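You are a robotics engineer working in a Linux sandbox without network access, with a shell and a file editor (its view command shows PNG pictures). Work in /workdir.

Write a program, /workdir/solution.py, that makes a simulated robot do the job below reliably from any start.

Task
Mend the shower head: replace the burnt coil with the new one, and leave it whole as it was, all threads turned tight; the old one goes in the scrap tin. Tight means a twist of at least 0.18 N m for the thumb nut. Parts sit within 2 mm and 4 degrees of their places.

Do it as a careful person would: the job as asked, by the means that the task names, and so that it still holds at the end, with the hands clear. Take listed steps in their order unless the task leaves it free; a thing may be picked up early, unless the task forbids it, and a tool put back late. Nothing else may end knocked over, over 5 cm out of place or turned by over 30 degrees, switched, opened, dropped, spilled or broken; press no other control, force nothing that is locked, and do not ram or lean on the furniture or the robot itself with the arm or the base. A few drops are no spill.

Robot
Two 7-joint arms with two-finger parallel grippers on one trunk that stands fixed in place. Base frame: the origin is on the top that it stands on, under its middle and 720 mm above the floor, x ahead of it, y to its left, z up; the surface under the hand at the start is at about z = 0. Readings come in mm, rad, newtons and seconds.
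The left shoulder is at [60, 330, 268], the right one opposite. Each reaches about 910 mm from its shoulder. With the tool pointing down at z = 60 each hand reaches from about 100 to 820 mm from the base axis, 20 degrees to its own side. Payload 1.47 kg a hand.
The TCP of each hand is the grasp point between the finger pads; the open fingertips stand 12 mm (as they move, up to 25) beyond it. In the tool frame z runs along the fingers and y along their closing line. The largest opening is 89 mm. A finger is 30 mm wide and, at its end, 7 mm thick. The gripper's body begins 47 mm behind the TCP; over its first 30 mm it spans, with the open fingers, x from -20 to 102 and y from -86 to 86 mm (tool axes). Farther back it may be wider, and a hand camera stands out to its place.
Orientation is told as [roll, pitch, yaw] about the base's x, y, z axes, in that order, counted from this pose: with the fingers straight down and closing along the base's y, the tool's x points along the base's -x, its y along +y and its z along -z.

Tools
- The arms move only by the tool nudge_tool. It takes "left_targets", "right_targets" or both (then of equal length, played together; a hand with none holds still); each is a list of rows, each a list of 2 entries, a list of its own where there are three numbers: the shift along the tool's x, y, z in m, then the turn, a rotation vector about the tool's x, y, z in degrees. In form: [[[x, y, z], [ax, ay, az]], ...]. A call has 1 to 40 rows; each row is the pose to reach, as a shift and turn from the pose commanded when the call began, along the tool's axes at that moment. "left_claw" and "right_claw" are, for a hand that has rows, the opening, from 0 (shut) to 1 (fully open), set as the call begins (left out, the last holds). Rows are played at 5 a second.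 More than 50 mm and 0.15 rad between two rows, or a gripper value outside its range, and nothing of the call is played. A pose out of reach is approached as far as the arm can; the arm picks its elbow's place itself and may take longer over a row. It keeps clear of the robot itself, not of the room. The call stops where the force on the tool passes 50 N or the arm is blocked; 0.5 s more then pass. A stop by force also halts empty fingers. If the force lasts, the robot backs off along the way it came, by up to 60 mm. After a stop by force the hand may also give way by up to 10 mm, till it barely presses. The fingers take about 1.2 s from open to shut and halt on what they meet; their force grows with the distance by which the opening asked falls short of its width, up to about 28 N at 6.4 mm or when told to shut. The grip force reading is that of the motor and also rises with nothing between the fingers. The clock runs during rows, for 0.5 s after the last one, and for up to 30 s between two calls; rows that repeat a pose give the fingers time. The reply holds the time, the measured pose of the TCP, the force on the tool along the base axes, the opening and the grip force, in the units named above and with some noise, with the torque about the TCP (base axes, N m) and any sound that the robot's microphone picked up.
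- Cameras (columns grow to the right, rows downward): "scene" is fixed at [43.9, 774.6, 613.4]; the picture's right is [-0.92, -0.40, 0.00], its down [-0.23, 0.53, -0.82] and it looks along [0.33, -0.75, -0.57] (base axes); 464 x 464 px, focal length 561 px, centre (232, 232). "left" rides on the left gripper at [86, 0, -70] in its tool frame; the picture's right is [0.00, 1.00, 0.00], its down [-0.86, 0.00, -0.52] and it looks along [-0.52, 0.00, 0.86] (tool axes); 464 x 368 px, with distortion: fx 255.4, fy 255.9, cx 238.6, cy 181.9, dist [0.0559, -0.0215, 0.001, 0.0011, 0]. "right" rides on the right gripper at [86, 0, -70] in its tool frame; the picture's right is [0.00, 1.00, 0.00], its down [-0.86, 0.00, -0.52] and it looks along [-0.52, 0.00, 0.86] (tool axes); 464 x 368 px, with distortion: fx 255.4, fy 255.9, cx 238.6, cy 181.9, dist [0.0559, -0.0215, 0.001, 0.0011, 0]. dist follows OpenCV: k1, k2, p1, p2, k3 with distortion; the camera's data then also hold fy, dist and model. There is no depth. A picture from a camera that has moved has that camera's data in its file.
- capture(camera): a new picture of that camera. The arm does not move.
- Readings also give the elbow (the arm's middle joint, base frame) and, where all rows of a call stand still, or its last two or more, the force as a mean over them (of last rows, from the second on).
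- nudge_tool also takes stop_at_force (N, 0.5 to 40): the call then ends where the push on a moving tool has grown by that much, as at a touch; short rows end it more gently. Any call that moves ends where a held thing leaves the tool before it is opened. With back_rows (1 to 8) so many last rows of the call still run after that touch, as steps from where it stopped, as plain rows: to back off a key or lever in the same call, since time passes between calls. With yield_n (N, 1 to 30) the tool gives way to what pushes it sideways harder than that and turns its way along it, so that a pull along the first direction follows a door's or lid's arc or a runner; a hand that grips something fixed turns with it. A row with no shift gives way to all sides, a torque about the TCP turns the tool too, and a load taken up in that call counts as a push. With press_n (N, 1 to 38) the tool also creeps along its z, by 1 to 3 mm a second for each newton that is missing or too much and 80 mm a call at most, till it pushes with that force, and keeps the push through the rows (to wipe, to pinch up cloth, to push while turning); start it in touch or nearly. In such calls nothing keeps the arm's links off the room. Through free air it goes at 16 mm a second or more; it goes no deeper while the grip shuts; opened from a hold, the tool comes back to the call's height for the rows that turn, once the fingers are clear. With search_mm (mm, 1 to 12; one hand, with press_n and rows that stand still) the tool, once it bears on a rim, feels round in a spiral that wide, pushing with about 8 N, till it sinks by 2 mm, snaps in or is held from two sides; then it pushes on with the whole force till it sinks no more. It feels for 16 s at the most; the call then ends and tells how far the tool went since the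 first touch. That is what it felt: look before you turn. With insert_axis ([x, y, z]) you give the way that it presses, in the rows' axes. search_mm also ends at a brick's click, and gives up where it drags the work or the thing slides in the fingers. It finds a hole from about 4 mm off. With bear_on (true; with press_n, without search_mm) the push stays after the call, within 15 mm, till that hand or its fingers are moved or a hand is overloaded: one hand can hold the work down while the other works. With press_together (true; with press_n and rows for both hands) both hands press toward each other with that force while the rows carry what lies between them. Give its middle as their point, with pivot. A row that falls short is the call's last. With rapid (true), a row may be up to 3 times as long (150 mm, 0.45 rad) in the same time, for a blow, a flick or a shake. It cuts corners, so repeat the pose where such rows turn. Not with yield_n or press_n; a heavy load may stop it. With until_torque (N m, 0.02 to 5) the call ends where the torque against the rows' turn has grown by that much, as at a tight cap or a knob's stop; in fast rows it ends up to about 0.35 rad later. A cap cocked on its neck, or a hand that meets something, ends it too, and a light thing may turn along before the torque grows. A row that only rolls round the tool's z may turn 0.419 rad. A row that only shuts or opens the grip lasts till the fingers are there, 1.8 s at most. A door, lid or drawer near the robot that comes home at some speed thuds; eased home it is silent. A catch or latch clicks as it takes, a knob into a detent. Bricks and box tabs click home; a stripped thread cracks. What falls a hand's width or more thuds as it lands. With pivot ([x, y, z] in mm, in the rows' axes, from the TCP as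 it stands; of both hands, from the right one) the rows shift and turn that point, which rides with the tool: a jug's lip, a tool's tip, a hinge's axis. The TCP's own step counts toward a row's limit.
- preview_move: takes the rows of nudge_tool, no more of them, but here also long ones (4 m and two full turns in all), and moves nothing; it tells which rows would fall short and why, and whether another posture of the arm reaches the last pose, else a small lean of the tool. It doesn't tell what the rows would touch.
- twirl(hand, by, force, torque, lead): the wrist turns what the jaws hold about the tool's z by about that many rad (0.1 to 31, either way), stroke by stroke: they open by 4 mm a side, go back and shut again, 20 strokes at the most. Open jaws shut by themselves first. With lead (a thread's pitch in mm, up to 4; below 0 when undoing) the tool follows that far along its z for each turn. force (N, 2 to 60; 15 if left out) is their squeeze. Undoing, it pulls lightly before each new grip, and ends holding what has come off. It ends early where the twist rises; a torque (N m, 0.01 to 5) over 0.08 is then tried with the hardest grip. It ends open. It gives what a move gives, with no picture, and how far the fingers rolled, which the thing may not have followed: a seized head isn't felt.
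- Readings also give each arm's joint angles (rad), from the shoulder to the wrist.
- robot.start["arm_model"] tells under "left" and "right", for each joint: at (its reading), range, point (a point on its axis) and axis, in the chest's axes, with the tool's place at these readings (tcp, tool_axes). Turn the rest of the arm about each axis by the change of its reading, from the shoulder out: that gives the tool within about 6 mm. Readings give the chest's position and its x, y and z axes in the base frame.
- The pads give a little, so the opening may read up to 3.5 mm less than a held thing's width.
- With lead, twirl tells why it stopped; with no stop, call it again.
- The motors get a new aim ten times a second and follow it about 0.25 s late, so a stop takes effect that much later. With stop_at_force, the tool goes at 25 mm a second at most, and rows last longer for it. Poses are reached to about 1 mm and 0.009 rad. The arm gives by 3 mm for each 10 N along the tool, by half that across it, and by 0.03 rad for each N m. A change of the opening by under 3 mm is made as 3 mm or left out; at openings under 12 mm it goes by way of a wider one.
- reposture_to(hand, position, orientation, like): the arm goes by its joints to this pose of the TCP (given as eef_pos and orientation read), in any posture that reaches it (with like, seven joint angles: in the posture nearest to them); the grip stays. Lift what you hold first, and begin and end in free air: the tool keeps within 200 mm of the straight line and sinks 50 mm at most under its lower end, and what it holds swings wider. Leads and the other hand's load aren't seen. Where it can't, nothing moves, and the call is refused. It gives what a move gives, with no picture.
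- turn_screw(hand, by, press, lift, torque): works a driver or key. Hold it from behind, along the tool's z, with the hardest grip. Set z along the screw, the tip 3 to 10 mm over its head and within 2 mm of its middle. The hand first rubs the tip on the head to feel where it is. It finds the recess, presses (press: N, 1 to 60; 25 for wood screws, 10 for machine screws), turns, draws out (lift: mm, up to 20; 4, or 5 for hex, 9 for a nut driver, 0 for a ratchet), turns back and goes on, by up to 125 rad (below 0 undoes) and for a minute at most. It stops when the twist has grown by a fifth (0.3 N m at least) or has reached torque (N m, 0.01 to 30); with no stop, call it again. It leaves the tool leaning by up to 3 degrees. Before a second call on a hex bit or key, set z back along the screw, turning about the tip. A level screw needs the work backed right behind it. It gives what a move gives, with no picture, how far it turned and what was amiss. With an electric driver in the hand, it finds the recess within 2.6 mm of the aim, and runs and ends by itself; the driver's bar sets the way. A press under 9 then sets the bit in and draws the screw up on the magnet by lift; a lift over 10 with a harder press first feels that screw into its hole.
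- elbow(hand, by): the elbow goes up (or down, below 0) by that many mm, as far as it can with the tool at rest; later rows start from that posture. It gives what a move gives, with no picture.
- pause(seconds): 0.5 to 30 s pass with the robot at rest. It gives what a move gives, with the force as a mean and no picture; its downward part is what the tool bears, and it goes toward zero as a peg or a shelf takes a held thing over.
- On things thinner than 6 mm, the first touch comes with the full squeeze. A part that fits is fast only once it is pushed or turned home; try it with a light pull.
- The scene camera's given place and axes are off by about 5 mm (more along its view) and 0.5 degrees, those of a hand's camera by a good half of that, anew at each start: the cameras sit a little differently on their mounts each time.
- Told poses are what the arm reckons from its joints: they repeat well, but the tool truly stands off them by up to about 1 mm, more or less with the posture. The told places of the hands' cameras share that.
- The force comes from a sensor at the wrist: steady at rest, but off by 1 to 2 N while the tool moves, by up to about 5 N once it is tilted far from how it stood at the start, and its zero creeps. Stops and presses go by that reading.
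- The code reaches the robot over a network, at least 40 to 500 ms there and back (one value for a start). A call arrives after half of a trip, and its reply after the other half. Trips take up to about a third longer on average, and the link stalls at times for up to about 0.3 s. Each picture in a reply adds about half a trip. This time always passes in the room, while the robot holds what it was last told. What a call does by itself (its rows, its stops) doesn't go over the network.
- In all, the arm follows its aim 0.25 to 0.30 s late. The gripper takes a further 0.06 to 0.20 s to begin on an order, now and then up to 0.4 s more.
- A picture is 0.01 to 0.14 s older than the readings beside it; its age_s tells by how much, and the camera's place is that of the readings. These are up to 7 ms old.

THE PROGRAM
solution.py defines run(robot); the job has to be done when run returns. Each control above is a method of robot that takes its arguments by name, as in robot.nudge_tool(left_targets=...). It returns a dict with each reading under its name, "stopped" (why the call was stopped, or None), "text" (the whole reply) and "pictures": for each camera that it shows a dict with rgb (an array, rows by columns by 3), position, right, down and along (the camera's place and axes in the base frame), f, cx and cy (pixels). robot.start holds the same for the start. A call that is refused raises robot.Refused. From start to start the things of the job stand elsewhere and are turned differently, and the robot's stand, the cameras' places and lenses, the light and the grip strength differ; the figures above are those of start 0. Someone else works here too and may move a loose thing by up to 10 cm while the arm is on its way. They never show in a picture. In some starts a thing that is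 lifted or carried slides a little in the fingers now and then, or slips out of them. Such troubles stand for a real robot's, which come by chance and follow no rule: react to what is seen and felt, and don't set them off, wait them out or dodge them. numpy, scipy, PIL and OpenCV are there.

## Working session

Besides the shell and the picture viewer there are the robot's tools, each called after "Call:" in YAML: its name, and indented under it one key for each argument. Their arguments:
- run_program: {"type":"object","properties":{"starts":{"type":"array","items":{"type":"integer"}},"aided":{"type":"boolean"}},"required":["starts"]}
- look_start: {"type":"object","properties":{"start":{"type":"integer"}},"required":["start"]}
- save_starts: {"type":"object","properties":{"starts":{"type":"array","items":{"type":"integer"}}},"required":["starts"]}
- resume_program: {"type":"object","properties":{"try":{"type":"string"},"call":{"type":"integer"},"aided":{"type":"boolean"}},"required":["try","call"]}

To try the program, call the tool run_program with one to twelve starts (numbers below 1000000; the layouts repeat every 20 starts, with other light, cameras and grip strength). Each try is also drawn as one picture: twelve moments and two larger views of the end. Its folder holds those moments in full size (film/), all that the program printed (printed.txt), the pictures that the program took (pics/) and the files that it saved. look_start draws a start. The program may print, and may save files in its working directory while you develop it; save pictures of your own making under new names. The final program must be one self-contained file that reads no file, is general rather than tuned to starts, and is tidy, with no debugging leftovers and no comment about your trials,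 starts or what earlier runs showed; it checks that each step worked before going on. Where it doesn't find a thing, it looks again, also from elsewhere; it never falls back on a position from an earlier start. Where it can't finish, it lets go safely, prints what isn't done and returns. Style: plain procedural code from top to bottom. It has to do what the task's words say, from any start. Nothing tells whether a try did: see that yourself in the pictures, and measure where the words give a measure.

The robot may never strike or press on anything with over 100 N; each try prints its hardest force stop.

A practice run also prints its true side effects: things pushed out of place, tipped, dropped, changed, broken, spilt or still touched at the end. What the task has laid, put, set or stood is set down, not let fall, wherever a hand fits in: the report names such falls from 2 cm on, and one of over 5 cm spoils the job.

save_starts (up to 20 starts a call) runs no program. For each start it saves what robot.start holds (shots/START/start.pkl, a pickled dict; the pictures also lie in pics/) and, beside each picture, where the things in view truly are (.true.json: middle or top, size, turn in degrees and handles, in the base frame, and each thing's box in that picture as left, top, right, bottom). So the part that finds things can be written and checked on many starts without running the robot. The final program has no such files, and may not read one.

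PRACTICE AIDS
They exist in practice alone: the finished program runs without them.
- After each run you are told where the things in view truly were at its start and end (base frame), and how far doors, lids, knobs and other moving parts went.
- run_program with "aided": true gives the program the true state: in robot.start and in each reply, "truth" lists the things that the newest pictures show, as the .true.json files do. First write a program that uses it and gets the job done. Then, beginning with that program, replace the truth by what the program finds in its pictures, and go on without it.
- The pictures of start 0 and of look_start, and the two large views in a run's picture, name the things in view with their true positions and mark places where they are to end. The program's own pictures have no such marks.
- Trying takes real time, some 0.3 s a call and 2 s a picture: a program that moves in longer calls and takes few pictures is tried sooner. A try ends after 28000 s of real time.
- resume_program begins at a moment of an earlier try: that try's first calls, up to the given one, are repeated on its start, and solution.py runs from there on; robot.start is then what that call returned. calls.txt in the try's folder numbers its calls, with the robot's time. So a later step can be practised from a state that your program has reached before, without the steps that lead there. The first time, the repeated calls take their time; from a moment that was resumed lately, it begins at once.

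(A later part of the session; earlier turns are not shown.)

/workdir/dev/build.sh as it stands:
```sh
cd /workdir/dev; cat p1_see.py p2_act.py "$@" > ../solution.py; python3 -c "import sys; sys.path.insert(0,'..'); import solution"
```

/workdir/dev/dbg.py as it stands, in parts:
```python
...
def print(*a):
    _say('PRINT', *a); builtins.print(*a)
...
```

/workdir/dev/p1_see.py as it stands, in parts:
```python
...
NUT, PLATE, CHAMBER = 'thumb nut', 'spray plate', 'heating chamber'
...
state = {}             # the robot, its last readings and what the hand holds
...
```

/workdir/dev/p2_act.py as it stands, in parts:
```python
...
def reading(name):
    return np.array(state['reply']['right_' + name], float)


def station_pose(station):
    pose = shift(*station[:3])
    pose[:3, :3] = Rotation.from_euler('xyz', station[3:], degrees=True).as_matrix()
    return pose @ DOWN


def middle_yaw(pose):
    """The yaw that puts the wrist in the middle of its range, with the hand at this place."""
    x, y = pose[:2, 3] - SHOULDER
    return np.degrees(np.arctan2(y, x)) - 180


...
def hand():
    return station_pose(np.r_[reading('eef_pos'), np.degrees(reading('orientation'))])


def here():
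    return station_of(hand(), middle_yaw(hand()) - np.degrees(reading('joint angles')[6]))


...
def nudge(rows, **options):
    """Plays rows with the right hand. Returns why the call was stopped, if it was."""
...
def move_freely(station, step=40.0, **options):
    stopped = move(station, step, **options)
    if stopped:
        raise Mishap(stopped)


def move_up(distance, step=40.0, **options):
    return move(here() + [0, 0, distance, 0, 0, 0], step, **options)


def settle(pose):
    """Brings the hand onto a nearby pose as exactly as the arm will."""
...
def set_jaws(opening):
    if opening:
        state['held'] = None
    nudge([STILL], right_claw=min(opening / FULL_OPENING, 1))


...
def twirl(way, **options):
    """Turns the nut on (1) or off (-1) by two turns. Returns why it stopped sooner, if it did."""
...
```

```bash
cd /workdir/dev; cat > e9.py <<'E'


def run(robot):
    state.update(robot=robot, reply=robot.start, held=None, snapped=False, taken=[], blocked=[])
    def nut():
        return [t['yaw'] for t in robot.capture(camera='right').get('truth', []) if t['name'] == NUT and 'yaw' in t]
    def twists(n=8):
        out = []
        for _ in range(n):
            state['reply'] = robot.pause(seconds=0.5); out.append(reading('ft_torque')[2])
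        return np.array(out)
    top = here(); top[5] = middle_yaw(hand())
    low = np.r_[top[:2], 158.5, top[3:]]
    move_freely(top); move_freely(low, 20); settle(station_pose(low))
    z = twists(); zero = z.mean(); print('free: mean %.3f sd %.3f' % (z.mean(), z.std()), 'nut', nut())
    widths = []
    for k in range(9):
        set_jaws(44); settle(station_pose(low + [0, 0, 0, 0, 0, 4 * k])); set_jaws(0)
        t = twists(4) - zero
        widths.append(float(reading('opening')))
        print('yaw %.1f opening %.1f force %.1f twist %.2f sd %.2f' % (here()[5], widths[-1], reading('finger_force'), t.mean(), t.std()))
    set_jaws(44); settle(station_pose(low + [0, 0, 0, 0, 0, 4 * int(np.argmin(widths))])); set_jaws(0)
    yaw0 = here()[5]
    print('gripped', reading('opening'), 'nut', nut())
    for way, n in ((-1, 12), (1, 16)):
        for k in range(n):
            nudge([[[0, 0, 0], [0, 0, 2.0 * way]]] * 2)
            t = twists(6) - zero
            print('tighten' if way > 0 else 'loosen ', 'hand %.1f' % (here()[5] - yaw0), 'twist %.2f sd %.2f' % (t.mean(), t.std()), 'op', reading('opening'), nut())
    set_jaws(60); move_up(60)
E
bash build.sh e9.py
```

```text
(no output)
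```

Call:
resume_program:
  try: "032_start206"
  call: 297
  aided: true

```text
start 206: the program ran to its end; ended at 1132 s after 313 calls; force stops 0; side effects: none; picture: runs/035_start206/film.png
truly, at the start (base frame, mm): spray plate middle [225.0, -160.0, 103.0], turned -90.0 degrees; new coil middle [169.0, 118.0, 27.0], turned 137.0 degrees; thumb nut middle [225.0, -160.0, 137.0], turned -90.0 degrees; scrap tin top [230.0, 245.0, 13.0], turned -90.0 degrees; shower head leaflet middle [554.0, -17.0, 133.0], turned -87.0 degrees; shower repair board middle [285.0, 10.0, 5.0], turned -90.0 degrees; shower head body middle [249.0, -190.0, 74.0], turned -90.0 degrees; scrap tin middle [230.0, 245.0, 23.0], turned -90.0 degrees
truly, at the end (base frame, mm): spray plate middle [224.0, -159.0, 103.0], turned -91.0 degrees; thumb nut middle [225.0, -160.0, 137.0], turned 48.0 degrees; burnt coil middle [231.0, 245.0, 31.0], turned -88.0 degrees; scrap tin top [230.0, 245.0, 13.0], turned -90.0 degrees; shower head body middle [249.0, -190.0, 74.0], turned -90.0 degrees; shower repair board middle [285.0, 10.0, 5.0], turned -90.0 degrees; shower head leaflet middle [554.0, -17.0, 133.0], turned -87.0 degrees; yellow t-shirt middle [285.0, -532.0, 38.0], its own corners (two of the hem, then the upper outer ends) [[287.0, -605.0, 1.0], [277.0, -544.0, 1.0], [371.0, -477.0, 1.0], [205.0, -586.0, 1.0]], the middle of its top edge [287.0, -452.0, 12.0], 18% lying open
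free: mean 0.009 sd 0.003 nut [48.0]
yaw -134.1 opening 29.9 force 27.9 twist -0.00 sd 0.01
yaw -130.0 opening 29.9 force 28.3 twist -0.01 sd 0.02
yaw -126.3 opening 29.7 force 28.3 twist 0.03 sd 0.01
yaw -122.1 opening 29.7 force 27.7 twist 0.07 sd 0.04
yaw -118.1 opening 29.2 force 27.7 twist 0.02 sd 0.10
yaw -114.4 opening 29.2 force 28.1 twist -0.04 sd 0.06
yaw -110.2 opening 29.7 force 28.3 twist -0.03 sd 0.01
yaw -106.4 opening 29.9 force 28.1 twist -0.01 sd 0.00
yaw -102.0 opening 29.9 force 27.8 twist -0.00 sd 0.00
gripped 29.2 nut [48.0]
loosen  hand 1.8 twist -0.14 sd 0.02 op 28.8 [48.0]
loosen  hand 3.7 twist -0.19 sd 0.09 op 29.2 [49.0]
loosen  hand 5.7 twist -0.24 sd 0.05 op 29.2 [50.0]
loosen  hand 8.0 twist -0.15 sd 0.08 op 29.2 [52.0]
loosen  hand 9.9 twist -0.12 sd 0.07 op 29.2 [54.0]
loosen  hand 11.6 twist -0.12 sd 0.09 op 29.2 [56.0]
loosen  hand 13.6 twist -0.12 sd 0.07 op 29.2 [58.0]
loosen  hand 15.9 twist -0.08 sd 0.03 op 29.2 [61.0]
loosen  hand 18.0 twist 0.02 sd 0.08 op 29.2 [63.0]
loosen  hand 20.2 twist -0.01 sd 0.05 op 29.2 [66.0]
loosen  hand 21.9 twist -0.01 sd 0.01 op 29.2 [68.0]
loosen  hand 24.1 twist -0.01 sd 0.02 op 29.2 [70.0]
tighten hand 22.0 twist -0.02 sd 0.02 op 28.8 [68.0]
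tighten hand 20.2 twist -0.01 sd 0.03 op 28.8 [66.0]
tighten hand 17.9 twist -0.13 sd 0.02 op 29.7 [58.0]
tighten hand 15.9 twist 0.03 sd 0.04 op 29.7 [58.0]
tighten hand 14.2 twist -0.05 sd 0.07 op 29.2 [58.0]
tighten hand 12.1 twist 0.09 sd 0.08 op 29.2 [58.0]
tighten hand 10.3 twist 0.06 sd 0.09 op 28.8 [56.0]
tighten hand 8.4 twist 0.16 sd 0.07 op 28.8 [55.0]
tighten hand 6.4 twist 0.09 sd 0.08 op 28.8 [54.0]
tighten hand 4.2 twist 0.13 sd 0.07 op 29.2 [53.0]
tighten hand 2.3 twist 0.10 sd 0.09 op 29.2 [51.0]
tighten hand 0.4 twist 0.20 sd 0.14 op 29.2 [50.0]
tighten hand -1.5 twist 0.11 sd 0.15 op 29.2 [48.0]
tighten hand -3.7 twist 0.21 sd 0.08 op 29.7 [48.0]
tighten hand -5.4 twist 0.16 sd 0.05 op 29.7 [48.0]
tighten hand -7.7 twist 0.18 sd 0.03 op 29.7 [48.0]
```

```bash
cd /workdir; cp dev/clean_v32.py solution.py; md5sum solution.py
```

```text
f4b19003f945944ca9304cb0f9891dfb  solution.py
```

```bash
cd /workdir/dev; sed -n 36,47p ../runs/032_start206/calls.txt; cat > e10.py <<'E'


def run(robot):
    state.update(robot=robot, reply=robot.start, held=None, snapped=False, taken=[], blocked=[])
    def nut():
        return [t['yaw'] for t in robot.capture(camera='right').get('truth', []) if t['name'] == NUT and 'yaw' in t]
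    top = here(); top[5] = middle_yaw(hand()) + 90
    low = np.r_[top[:2], 159.5, top[3:]]
    move_freely(top); move_freely(low, 20, right_claw=49 / 89); settle(station_pose(low))
    print('nut', nut())
    for torque in (0.3, 0.3, 0.36, 0.36, 0.42, 0.42, 0.5, 0.5, 0.6, 0.8):
        move_freely(low); settle(station_pose(low))
        r = state['reply'] = robot.twirl(hand='right', by=2.0, force=28, lead=1.25, torque=torque)
        extra = [l for l in r['text'].split('\n') if 'rolled' in l or 'heard' in l]
        print(torque, r['clock'], r['stopped'], extra, 'nut', nut())
    set_jaws(60); move_up(60)
E
bash build.sh e10.py
```

```text
36 53.7 s nudge_tool
37 54.0 s capture
38 56.8 s nudge_tool
39 57.1 s capture
40 59.8 s nudge_tool
41 60.1 s capture
42 61.9 s nudge_tool
43 62.2 s capture
44 63.9 s nudge_tool
45 68.3 s nudge_tool
46 130.0 s twirl
47 136.1 s nudge_tool
```

Call:
resume_program:
  try: "032_start206"
  call: 297
  aided: true

```text
start 206: the program ran to its end; ended at 913 s after 37 calls; force stops 0; side effects: none; picture: runs/036_start206/film.png
truly, at the start (base frame, mm): spray plate middle [225.0, -160.0, 103.0], turned -90.0 degrees; new coil middle [169.0, 118.0, 27.0], turned 137.0 degrees; thumb nut middle [225.0, -160.0, 137.0], turned -90.0 degrees; scrap tin top [230.0, 245.0, 13.0], turned -90.0 degrees; shower head leaflet middle [554.0, -17.0, 133.0], turned -87.0 degrees; shower repair board middle [285.0, 10.0, 5.0], turned -90.0 degrees; shower head body middle [249.0, -190.0, 74.0], turned -90.0 degrees; scrap tin middle [230.0, 245.0, 23.0], turned -90.0 degrees
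truly, at the end (base frame, mm): spray plate middle [224.0, -159.0, 103.0], turned -91.0 degrees; thumb nut middle [225.0, -160.0, 137.0], turned 47.0 degrees; burnt coil middle [231.0, 245.0, 31.0], turned -88.0 degrees; scrap tin top [230.0, 245.0, 13.0], turned -90.0 degrees; shower head body middle [249.0, -190.0, 74.0], turned -90.0 degrees; shower repair board middle [285.0, 10.0, 5.0], turned -90.0 degrees; shower head leaflet middle [554.0, -17.0, 133.0], turned -87.0 degrees; yellow t-shirt middle [285.0, -532.0, 38.0], its own corners (two of the hem, then the upper outer ends) [[287.0, -605.0, 1.0], [277.0, -544.0, 1.0], [371.0, -477.0, 1.0], [205.0, -586.0, 1.0]], the middle of its top edge [287.0, -452.0, 12.0], 18% lying open
nut [48.0]
0.3 775.8 the twist at the wrist rose to the torque asked for ['fingers rolled: 0.157'] nut [48.0]
0.3 791.2 the twist at the wrist rose to the torque asked for ['fingers rolled: 0.0'] nut [48.0]
0.36 806.8 the twist at the wrist rose to the torque asked for ['fingers rolled: 0.0'] nut [48.0]
0.36 822.3 the twist at the wrist rose to the torque asked for ['fingers rolled: 0.017'] nut [48.0]
0.42 837.9 the twist at the wrist rose to the torque asked for ['fingers rolled: 0.0'] nut [48.0]
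0.42 853.9 the twist at the wrist rose to the torque asked for ['fingers rolled: 0.017'] nut [48.0]
0.5 869.6 the twist at the wrist rose to the torque asked for ['fingers rolled: 0.279'] nut [47.0]
0.5 885.7 the twist at the wrist rose to the torque asked for ['fingers rolled: 0.279'] nut [47.0]
0.6 896.7 None ['fingers rolled: 2.007'] nut [47.0]
0.8 910.3 None ['fingers rolled: 2.007'] nut [47.0]
```

```bash
cd /workdir; cp dev/clean_v32.py solution.py; md5sum solution.py
```

```text
f4b19003f945944ca9304cb0f9891dfb  solution.py
```

View /workdir/runs/032_start200/film.png

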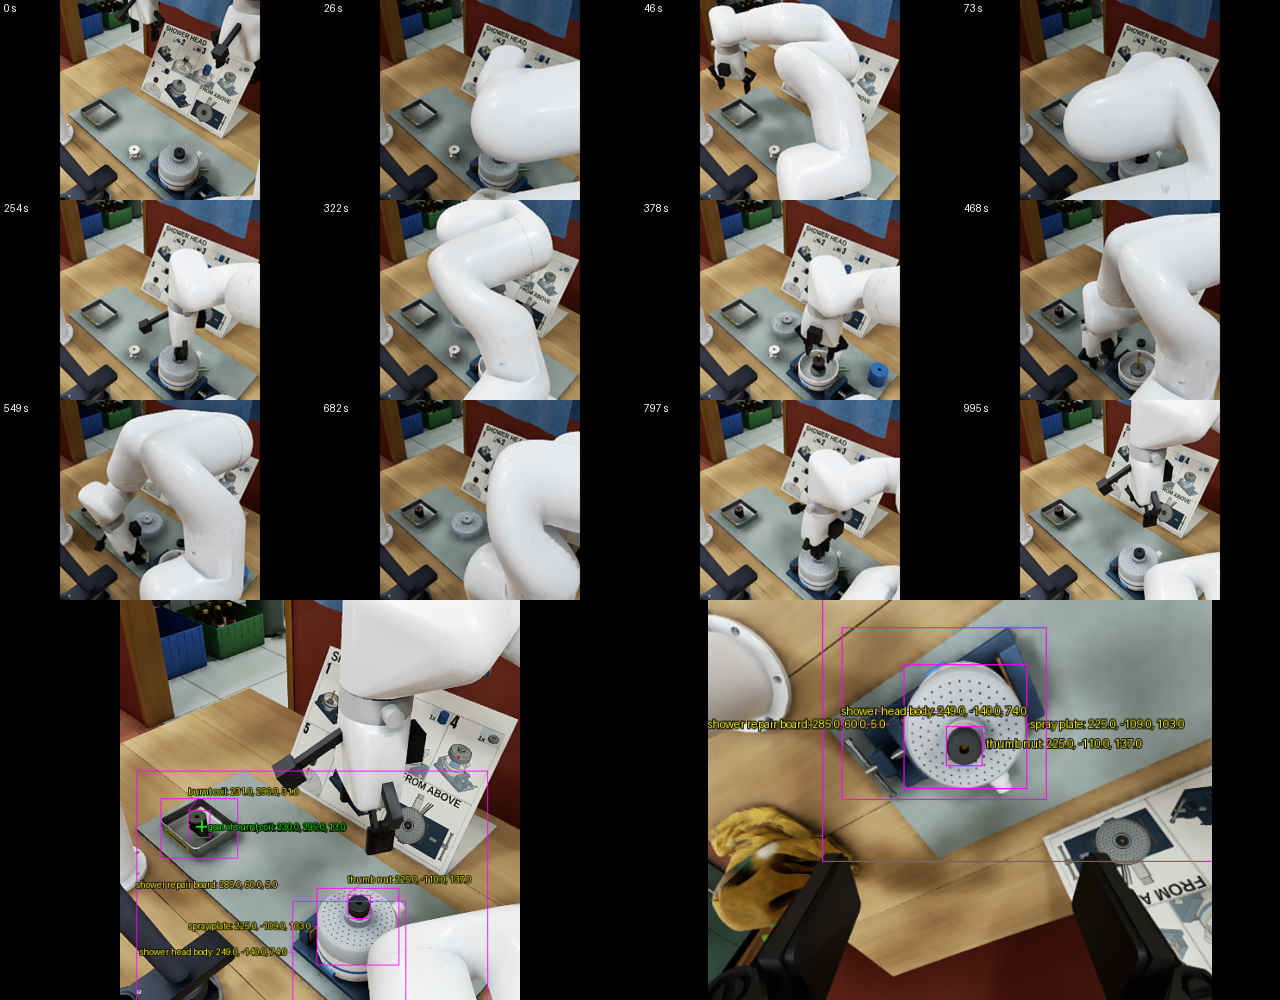

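View /workdir/runs/032_start202/film.png

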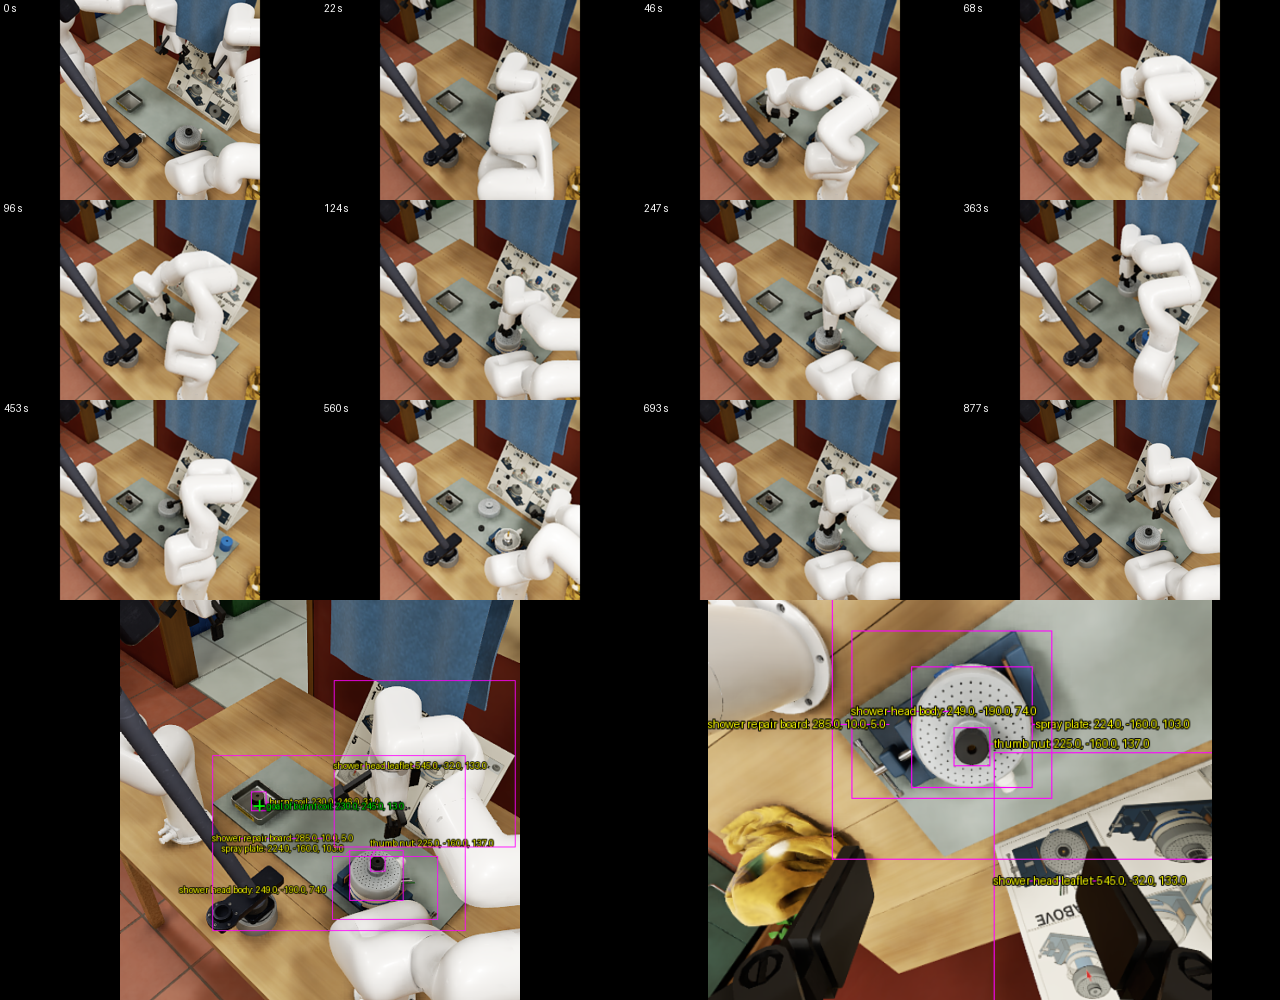

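Call:
run_program:
  starts: [212,213,214,215,216,217,218,219,222,224,230,228]
  aided: false

```text
start 212: the program ran to its end; ended at 718 s after 311 calls; force stops 0; side effects: none; picture: runs/037_start212/film.png
truly, at the start (base frame, mm): spray plate middle [225.0, -110.0, 103.0], turned -90.0 degrees; new coil middle [176.0, 126.0, 27.0], turned 66.0 degrees; thumb nut middle [225.0, -110.0, 137.0], turned -90.0 degrees; scrap tin top [210.0, 273.0, 13.0], turned 136.0 degrees; shower head leaflet middle [551.0, 90.0, 133.0], turned -94.0 degrees; shower head body middle [249.0, -140.0, 74.0], turned -90.0 degrees; shower repair board middle [285.0, 60.0, 5.0], turned -90.0 degrees
truly, at the end (base frame, mm): spray plate middle [225.0, -110.0, 103.0], turned -90.0 degrees; thumb nut middle [225.0, -110.0, 137.0], turned 17.0 degrees; burnt coil middle [211.0, 273.0, 31.0], turned -88.0 degrees; scrap tin top [210.0, 273.0, 13.0], turned 136.0 degrees; shower head body middle [249.0, -140.0, 74.0], turned -90.0 degrees; shower repair board middle [285.0, 60.0, 5.0], turned -90.0 degrees; shower head leaflet middle [551.0, 90.0, 133.0], turned -94.0 degrees
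The shower head is mended.

start 213: the program ran to its end; ended at 717 s after 298 calls; force stops 0; side effects: none; picture: runs/037_start213/film.png
truly, at the start (base frame, mm): spray plate middle [225.0, -260.0, 103.0], turned -90.0 degrees; new coil middle [168.0, 0.0, 27.0], turned 135.0 degrees; thumb nut middle [225.0, -260.0, 137.0], turned -90.0 degrees; shower head leaflet middle [546.0, -143.0, 133.0], turned -90.0 degrees; shower repair board middle [285.0, -90.0, 5.0], turned -90.0 degrees; shower head body middle [249.0, -290.0, 74.0], turned -90.0 degrees; yellow t-shirt middle [285.0, -632.0, 38.0], its own corners (two of the hem, then the upper outer ends) [[287.0, -705.0, 1.0], [277.0, -644.0, 1.0], [371.0, -577.0, 1.0], [205.0, -686.0, 1.0]], the middle of its top edge [287.0, -552.0, 12.0], 18% lying open
truly, at the end (base frame, mm): spray plate middle [224.0, -260.0, 103.0], turned -90.0 degrees; thumb nut middle [225.0, -260.0, 137.0], turned 63.0 degrees; shower head body middle [249.0, -290.0, 74.0], turned -90.0 degrees; shower repair board middle [285.0, -90.0, 5.0], turned -90.0 degrees; shower head leaflet middle [546.0, -143.0, 133.0], turned -90.0 degrees
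The shower head is mended.

start 214: the program ran to its end; ended at 826 s after 335 calls; force stops 0; side effects: none; picture: runs/037_start214/film.png
truly, at the start (base frame, mm): spray plate middle [225.0, -160.0, 103.0], turned -90.0 degrees; new coil middle [162.0, -24.0, 27.0], turned 76.0 degrees; thumb nut middle [225.0, -160.0, 137.0], turned -90.0 degrees; scrap tin top [230.0, 245.0, 13.0], turned -90.0 degrees; shower head leaflet middle [553.0, -19.0, 133.0], turned -93.0 degrees; yellow t-shirt middle [285.0, -532.0, 38.0], its own corners (two of the hem, then the upper outer ends) [[287.0, -605.0, 1.0], [277.0, -544.0, 1.0], [371.0, -477.0, 1.0], [205.0, -586.0, 1.0]], the middle of its top edge [287.0, -452.0, 12.0], 18% lying open; shower head body middle [249.0, -190.0, 74.0], turned -90.0 degrees; shower repair board middle [285.0, 10.0, 5.0], turned -90.0 degrees
truly, at the end (base frame, mm): spray plate middle [225.0, -160.0, 103.0], turned -87.0 degrees; thumb nut middle [225.0, -160.0, 137.0], turned 34.0 degrees; burnt coil middle [230.0, 245.0, 31.0], turned -88.0 degrees; scrap tin top [230.0, 245.0, 13.0], turned -90.0 degrees; shower head body middle [249.0, -190.0, 74.0], turned -90.0 degrees; shower repair board middle [285.0, 10.0, 5.0], turned -90.0 degrees; shower head leaflet middle [553.0, -19.0, 133.0], turned -93.0 degrees
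trying again: the new coil slipped out of the fingers
trying again: the heating chamber is not where it was
The shower head is mended.

start 215: the program ran to its end; ended at 764 s after 331 calls; force stops 0; side effects: none; picture: runs/037_start215/film.png
truly, at the start (base frame, mm): spray plate middle [225.0, -160.0, 103.0], turned -90.0 degrees; new coil middle [219.0, -13.0, 27.0], turned -167.0 degrees; thumb nut middle [225.0, -160.0, 137.0], turned -90.0 degrees; scrap tin top [230.0, 245.0, 13.0], turned -90.0 degrees; shower head leaflet middle [552.0, -34.0, 133.0], turned -94.0 degrees; shower head body middle [249.0, -190.0, 74.0], turned -90.0 degrees; yellow t-shirt middle [285.0, -532.0, 38.0], its own corners (two of the hem, then the upper outer ends) [[287.0, -605.0, 1.0], [277.0, -544.0, 1.0], [371.0, -477.0, 1.0], [205.0, -586.0, 1.0]], the middle of its top edge [287.0, -452.0, 12.0], 18% lying open
truly, at the end (base frame, mm): spray plate middle [225.0, -159.0, 103.0], turned -88.0 degrees; thumb nut middle [225.0, -160.0, 137.0], turned 42.0 degrees; burnt coil middle [231.0, 245.0, 31.0], turned -88.0 degrees; scrap tin top [230.0, 245.0, 13.0], turned -90.0 degrees; shower head body middle [249.0, -190.0, 74.0], turned -90.0 degrees; shower repair board middle [285.0, 10.0, 5.0], turned -90.0 degrees; shower head leaflet middle [552.0, -34.0, 133.0], turned -94.0 degrees
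trying again: the hand met something on its way to the spray plate
trying again: the spray plate is not where it was
The shower head is mended.

start 216: the program ran to its end; ended at 926 s after 340 calls; force stops 0; side effects: none; picture: runs/037_start216/film.png
truly, at the start (base frame, mm): spray plate middle [225.0, -160.0, 103.0], turned -90.0 degrees; new coil middle [167.0, 107.0, 27.0], turned 132.0 degrees; thumb nut middle [225.0, -160.0, 137.0], turned -90.0 degrees; scrap tin top [213.0, 223.0, 13.0], turned -9.0 degrees; shower head leaflet middle [548.0, 29.0, 133.0], turned -94.0 degrees; shower repair board middle [285.0, 10.0, 5.0], turned -90.0 degrees; shower head body middle [249.0, -190.0, 74.0], turned -90.0 degrees; scrap tin middle [213.0, 223.0, 23.0], turned -9.0 degrees
truly, at the end (base frame, mm): spray plate middle [224.0, -160.0, 103.0], turned -90.0 degrees; thumb nut middle [225.0, -160.0, 137.0], turned 32.0 degrees; burnt coil middle [213.0, 224.0, 31.0], turned -88.0 degrees; scrap tin top [213.0, 223.0, 13.0], turned -9.0 degrees; shower head body middle [249.0, -190.0, 74.0], turned -90.0 degrees; shower repair board middle [285.0, 10.0, 5.0], turned -90.0 degrees; shower head leaflet middle [548.0, 29.0, 133.0], turned -94.0 degrees
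trying again: the new coil slipped out of the fingers
The shower head is mended.

start 217: the program ran to its end; ended at 696 s after 311 calls; force stops 0; side effects: none; picture: runs/037_start217/film.png
truly, at the start (base frame, mm): spray plate middle [225.0, -160.0, 103.0], turned -90.0 degrees; new coil middle [206.0, 110.0, 27.0], turned -78.0 degrees; thumb nut middle [225.0, -160.0, 137.0], turned -90.0 degrees; scrap tin top [230.0, 245.0, 13.0], turned -90.0 degrees; shower head leaflet middle [566.0, 16.0, 133.0], turned -87.0 degrees; scrap tin middle [230.0, 245.0, 23.0], turned -90.0 degrees; shower repair board middle [285.0, 10.0, 5.0], turned -90.0 degrees; shower head body middle [249.0, -190.0, 74.0], turned -90.0 degrees
truly, at the end (base frame, mm): spray plate middle [225.0, -160.0, 103.0], turned -82.0 degrees; thumb nut middle [225.0, -160.0, 137.0], turned 33.0 degrees; shower head body middle [249.0, -190.0, 74.0], turned -90.0 degrees; shower repair board middle [285.0, 10.0, 5.0], turned -90.0 degrees; shower head leaflet middle [566.0, 16.0, 133.0], turned -87.0 degrees
The shower head is mended.

start 218: the program ran to its end; ended at 727 s after 335 calls; force stops 0; side effects: none; picture: runs/037_start218/film.png
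truly, at the start (base frame, mm): spray plate middle [275.0, -160.0, 103.0], turned -90.0 degrees; new coil middle [232.0, 111.0, 27.0], turned -56.0 degrees; thumb nut middle [275.0, -160.0, 137.0], turned -90.0 degrees; scrap tin top [274.0, 233.0, 13.0], turned 152.0 degrees; shower head body middle [299.0, -190.0, 74.0], turned -90.0 degrees; shower head leaflet middle [605.0, 12.0, 133.0], turned -92.0 degrees; shower repair board middle [335.0, 10.0, 5.0], turned -90.0 degrees; scrap tin middle [274.0, 233.0, 23.0], turned 152.0 degrees; yellow t-shirt middle [335.0, -532.0, 38.0], its own corners (two of the hem, then the upper outer ends) [[337.0, -605.0, 1.0], [327.0, -544.0, 1.0], [421.0, -477.0, 1.0], [255.0, -586.0, 1.0]], the middle of its top edge [337.0, -452.0, 12.0], 18% lying open
truly, at the end (base frame, mm): spray plate middle [276.0, -161.0, 103.0], turned -90.0 degrees; thumb nut middle [275.0, -160.0, 137.0], turned 26.0 degrees; burnt coil middle [275.0, 233.0, 31.0], turned -88.0 degrees; scrap tin top [274.0, 233.0, 13.0], turned 152.0 degrees; shower head body middle [299.0, -190.0, 74.0], turned -90.0 degrees; shower repair board middle [335.0, 10.0, 5.0], turned -90.0 degrees; shower head leaflet middle [605.0, 12.0, 133.0], turned -92.0 degrees
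trying again: the heating chamber is not where it was
trying again: the heating chamber slipped out of the fingers
The shower head is mended.

start 219: the program ran to its end; ended at 736 s after 342 calls; force stops 0; side effects: none; picture: runs/037_start219/film.png
truly, at the start (base frame, mm): spray plate middle [225.0, -160.0, 103.0], turned -90.0 degrees; new coil middle [179.0, 74.0, 27.0], turned 111.0 degrees; thumb nut middle [225.0, -160.0, 137.0], turned -90.0 degrees; scrap tin top [230.0, 245.0, 13.0], turned -90.0 degrees; shower head body middle [249.0, -190.0, 74.0], turned -90.0 degrees; shower head leaflet middle [563.0, -12.0, 133.0], turned -86.0 degrees; shower repair board middle [285.0, 10.0, 5.0], turned -90.0 degrees; yellow t-shirt middle [285.0, -532.0, 38.0], its own corners (two of the hem, then the upper outer ends) [[287.0, -605.0, 1.0], [277.0, -544.0, 1.0], [371.0, -477.0, 1.0], [205.0, -586.0, 1.0]], the middle of its top edge [287.0, -452.0, 12.0], 18% lying open
truly, at the end (base frame, mm): spray plate middle [226.0, -161.0, 103.0], turned -90.0 degrees; thumb nut middle [225.0, -160.0, 137.0], turned 27.0 degrees; burnt coil middle [230.0, 245.0, 31.0], turned -89.0 degrees; scrap tin top [230.0, 245.0, 13.0], turned -90.0 degrees; shower head body middle [249.0, -190.0, 74.0], turned -90.0 degrees; shower repair board middle [285.0, 10.0, 5.0], turned -90.0 degrees; shower head leaflet middle [563.0, -12.0, 133.0], turned -86.0 degrees
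trying again: the new coil slipped out of the fingers
The shower head is mended.

start 222: the program ran to its end; ended at 776 s after 389 calls; force stops 0; side effects: none; picture: runs/037_start222/film.png
truly, at the start (base frame, mm): spray plate middle [225.0, -160.0, 103.0], turned -90.0 degrees; new coil middle [114.0, 33.0, 17.0], turned -71.0 degrees; thumb nut middle [225.0, -160.0, 137.0], turned -90.0 degrees; scrap tin top [230.0, 245.0, 13.0], turned -90.0 degrees; shower head body middle [249.0, -190.0, 74.0], turned -90.0 degrees; shower head leaflet middle [545.0, -32.0, 133.0], turned -92.0 degrees; yellow t-shirt middle [285.0, -532.0, 38.0], its own corners (two of the hem, then the upper outer ends) [[287.0, -605.0, 1.0], [277.0, -544.0, 1.0], [371.0, -477.0, 1.0], [205.0, -586.0, 1.0]], the middle of its top edge [287.0, -452.0, 12.0], 18% lying open; shower repair board middle [285.0, 10.0, 5.0], turned -90.0 degrees; scrap tin middle [230.0, 245.0, 23.0], turned -90.0 degrees
truly, at the end (base frame, mm): spray plate middle [226.0, -160.0, 103.0], turned -85.0 degrees; thumb nut middle [225.0, -160.0, 137.0], turned 34.0 degrees; burnt coil middle [229.0, 245.0, 31.0], turned -88.0 degrees; scrap tin top [230.0, 245.0, 13.0], turned -90.0 degrees; shower head body middle [249.0, -190.0, 74.0], turned -90.0 degrees; shower repair board middle [285.0, 10.0, 5.0], turned -90.0 degrees; shower head leaflet middle [545.0, -32.0, 133.0], turned -92.0 degrees
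trying again: the thumb nut slipped out of the fingers
The shower head is mended.

start 224: the program ran to its end; ended at 804 s after 344 calls; force stops 0; side effects: none; picture: runs/037_start224/film.png
truly, at the start (base frame, mm): spray plate middle [275.0, -160.0, 103.0], turned -90.0 degrees; new coil middle [190.0, -23.0, 24.0], turned 31.0 degrees; thumb nut middle [275.0, -160.0, 137.0], turned -90.0 degrees; scrap tin top [280.0, 245.0, 13.0], turned -90.0 degrees; shower head leaflet middle [608.0, 18.0, 133.0], turned -88.0 degrees; shower head body middle [299.0, -190.0, 74.0], turned -90.0 degrees; yellow t-shirt middle [335.0, -532.0, 38.0], its own corners (two of the hem, then the upper outer ends) [[337.0, -605.0, 1.0], [327.0, -544.0, 1.0], [421.0, -477.0, 1.0], [255.0, -586.0, 1.0]], the middle of its top edge [337.0, -452.0, 12.0], 18% lying open
truly, at the end (base frame, mm): spray plate middle [274.0, -160.0, 103.0], turned -90.0 degrees; thumb nut middle [275.0, -160.0, 137.0], turned 30.0 degrees; burnt coil middle [279.0, 246.0, 31.0], turned -88.0 degrees; scrap tin top [280.0, 245.0, 13.0], turned -90.0 degrees; shower head body middle [299.0, -190.0, 74.0], turned -90.0 degrees; shower repair board middle [335.0, 10.0, 5.0], turned -90.0 degrees; shower head leaflet middle [608.0, 18.0, 133.0], turned -88.0 degrees
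trying again: the new coil is not where it was
The shower head is mended.

start 230: the program ran to its end; ended at 765 s after 356 calls; force stops 0; side effects: none; picture: runs/037_start230/film.png
truly, at the start (base frame, mm): spray plate middle [275.0, -210.0, 103.0], turned -90.0 degrees; new coil middle [169.0, 82.0, 16.0], turned -117.0 degrees; thumb nut middle [275.0, -210.0, 137.0], turned -90.0 degrees; scrap tin top [241.0, 180.0, 13.0], turned -81.0 degrees; shower head leaflet middle [606.0, -26.0, 133.0], turned -87.0 degrees; shower head body middle [299.0, -240.0, 74.0], turned -90.0 degrees; shower repair board middle [335.0, -40.0, 5.0], turned -90.0 degrees; scrap tin middle [241.0, 180.0, 23.0], turned -81.0 degrees; yellow t-shirt middle [335.0, -582.0, 38.0], its own corners (two of the hem, then the upper outer ends) [[337.0, -655.0, 1.0], [327.0, -594.0, 1.0], [421.0, -527.0, 1.0], [255.0, -636.0, 1.0]], the middle of its top edge [337.0, -502.0, 12.0], 18% lying open
truly, at the end (base frame, mm): spray plate middle [274.0, -210.0, 103.0], turned -90.0 degrees; thumb nut middle [275.0, -210.0, 137.0], turned 39.0 degrees; burnt coil middle [240.0, 181.0, 31.0], turned -89.0 degrees; scrap tin top [241.0, 180.0, 13.0], turned -81.0 degrees; shower head body middle [299.0, -240.0, 74.0], turned -90.0 degrees; shower repair board middle [335.0, -40.0, 5.0], turned -90.0 degrees; shower head leaflet middle [606.0, -26.0, 133.0], turned -87.0 degrees
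The shower head is mended.

start 228: the program ran to its end; ended at 790 s after 310 calls; force stops 0; side effects: none; picture: runs/037_start228/film.png
truly, at the start (base frame, mm): spray plate middle [225.0, -110.0, 103.0], turned -90.0 degrees; new coil middle [228.0, 50.0, 27.0], turned -175.0 degrees; thumb nut middle [225.0, -110.0, 137.0], turned -90.0 degrees; scrap tin top [255.0, 272.0, 13.0], turned -79.0 degrees; shower head leaflet middle [551.0, 56.0, 133.0], turned -88.0 degrees; shower head body middle [249.0, -140.0, 74.0], turned -90.0 degrees; shower repair board middle [285.0, 60.0, 5.0], turned -90.0 degrees; scrap tin middle [255.0, 272.0, 23.0], turned -79.0 degrees; yellow t-shirt middle [285.0, -482.0, 38.0], its own corners (two of the hem, then the upper outer ends) [[287.0, -555.0, 1.0], [277.0, -494.0, 1.0], [371.0, -427.0, 1.0], [205.0, -536.0, 1.0]], the middle of its top edge [287.0, -402.0, 12.0], 18% lying open
truly, at the end (base frame, mm): spray plate middle [225.0, -109.0, 103.0], turned -90.0 degrees; new coil middle [225.0, -110.0, 87.0], turned -90.0 degrees; thumb nut middle [225.0, -110.0, 137.0], turned 35.0 degrees; burnt coil middle [255.0, 272.0, 31.0], turned -88.0 degrees; scrap tin top [255.0, 272.0, 13.0], turned -79.0 degrees; shower head body middle [249.0, -140.0, 74.0], turned -90.0 degrees; shower repair board middle [285.0, 60.0, 5.0], turned -90.0 degrees; shower head leaflet middle [551.0, 56.0, 133.0], turned -88.0 degrees
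The shower head is mended.
```

```bash
cd /workdir; python3 dev/audit.py pics/a3.png runs/037_start21[2-7]; python3 dev/audit.py pics/a4.png runs/037_start21[89] runs/037_start22? runs/037_start230; grep twirl runs/037_start213/calls.txt | tail -5; tail -1 runs/037_start213/calls.txt; cd dev; cat > e11.py <<'E'


def run(robot):
    state.update(robot=robot, reply=robot.start, held=None, snapped=False, taken=[], blocked=[])
    def nut():
        return [t['yaw'] for t in robot.capture(camera='right').get('truth', []) if t['name'] == NUT and 'yaw' in t]
    top = here(); top[5] = middle_yaw(hand()) + 90
    low = np.r_[top[:2], 159.5, top[3:]]
    move_freely(top); move_freely(low, 20, right_claw=49 / 89); settle(station_pose(low))
    print('nut', nut())
    for torque in (0.2, 0.3, 0.42, 0.8):
        move_freely(low); settle(station_pose(low))
        r = state['reply'] = robot.twirl(hand='right', by=2.0, force=28, lead=1.25, torque=torque)
        extra = [l for l in r['text'].split('\n') if 'rolled' in l or 'heard' in l]
        print(torque, r['clock'], r['stopped'], extra, 'nut', nut())
    set_jaws(60); move_up(60)
E
bash build.sh e11.py
```

```text
runs/037_start212 5 ['141', '204', '245', '284', '337'] 170_right.png
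runs/037_start213 5 ['144', '204', '234', '267', '324'] 168_right.png
runs/037_start214 5 ['150', '236', '286', '318', '366'] 174_right.png
runs/037_start215 5 ['156', '214', '254', '310', '361'] 181_right.png
runs/037_start216 5 ['227', '249', '281', '316', '376'] 176_right.png
runs/037_start217 5 ['197', '216', '252', '292', '339'] 182_right.png
runs/037_start218 5 ['140', '198', '278', '313', '361'] 164_right.png
runs/037_start219 5 ['214', '233', '273', '313', '372'] 169_right.png
runs/037_start222 5 ['240', '298', '327', '367', '422'] 264_right.png
runs/037_start224 5 ['186', '246', '286', '321', '378'] 208_right.png
runs/037_start228 5 ['153', '211', '251', '283', '337'] 179_right.png
runs/037_start230 5 ['246', '264', '306', '344', '394'] 230_right.png
58 276.0 s twirl
276 584.8 s twirl
281 636.0 s twirl
288 695.2 s twirl
290 710.4 s twirl
298 717.3 s nudge_tool
```

Call:
resume_program:
  try: "037_start213"
  call: 298
  aided: true

```text
start 213: the program ran to its end; ended at 785 s after 18 calls; force stops 0; side effects: none; picture: runs/038_start213/film.png
truly, at the start (base frame, mm): spray plate middle [225.0, -260.0, 103.0], turned -90.0 degrees; new coil middle [168.0, 0.0, 27.0], turned 135.0 degrees; thumb nut middle [225.0, -260.0, 137.0], turned -90.0 degrees; shower head leaflet middle [546.0, -143.0, 133.0], turned -90.0 degrees; shower repair board middle [285.0, -90.0, 5.0], turned -90.0 degrees; shower head body middle [249.0, -290.0, 74.0], turned -90.0 degrees; yellow t-shirt middle [285.0, -632.0, 38.0], its own corners (two of the hem, then the upper outer ends) [[287.0, -705.0, 1.0], [277.0, -644.0, 1.0], [371.0, -577.0, 1.0], [205.0, -686.0, 1.0]], the middle of its top edge [287.0, -552.0, 12.0], 18% lying open
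truly, at the end (base frame, mm): spray plate middle [224.0, -260.0, 103.0], turned -90.0 degrees; thumb nut middle [225.0, -260.0, 137.0], turned 63.0 degrees; shower head body middle [249.0, -290.0, 74.0], turned -90.0 degrees; shower repair board middle [285.0, -90.0, 5.0], turned -90.0 degrees; shower head leaflet middle [546.0, -143.0, 133.0], turned -90.0 degrees; yellow t-shirt middle [285.0, -632.0, 38.0], its own corners (two of the hem, then the upper outer ends) [[287.0, -705.0, 1.0], [277.0, -644.0, 1.0], [371.0, -577.0, 1.0], [205.0, -686.0, 1.0]], the middle of its top edge [287.0, -552.0, 12.0], 18% lying open; scrap tin middle [188.0, 134.0, 23.0], turned 63.0 degrees
nut [63.0]
0.2 735.0 the twist at the wrist rose to the torque asked for ['fingers rolled: 0.017'] nut [63.0]
0.3 748.8 the twist at the wrist rose to the torque asked for ['fingers rolled: 0.017'] nut [63.0]
0.42 768.0 None ['fingers rolled: 2.007'] nut [63.0]
0.8 782.6 None ['fingers rolled: 2.007'] nut [63.0]
```

```bash
cd /workdir; cp dev/clean_v32.py solution.py; md5sum solution.py runs/037_start213/solution.py
```

```text
f4b19003f945944ca9304cb0f9891dfb  solution.py
f4b19003f945944ca9304cb0f9891dfb  runs/037_start213/solution.py
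```

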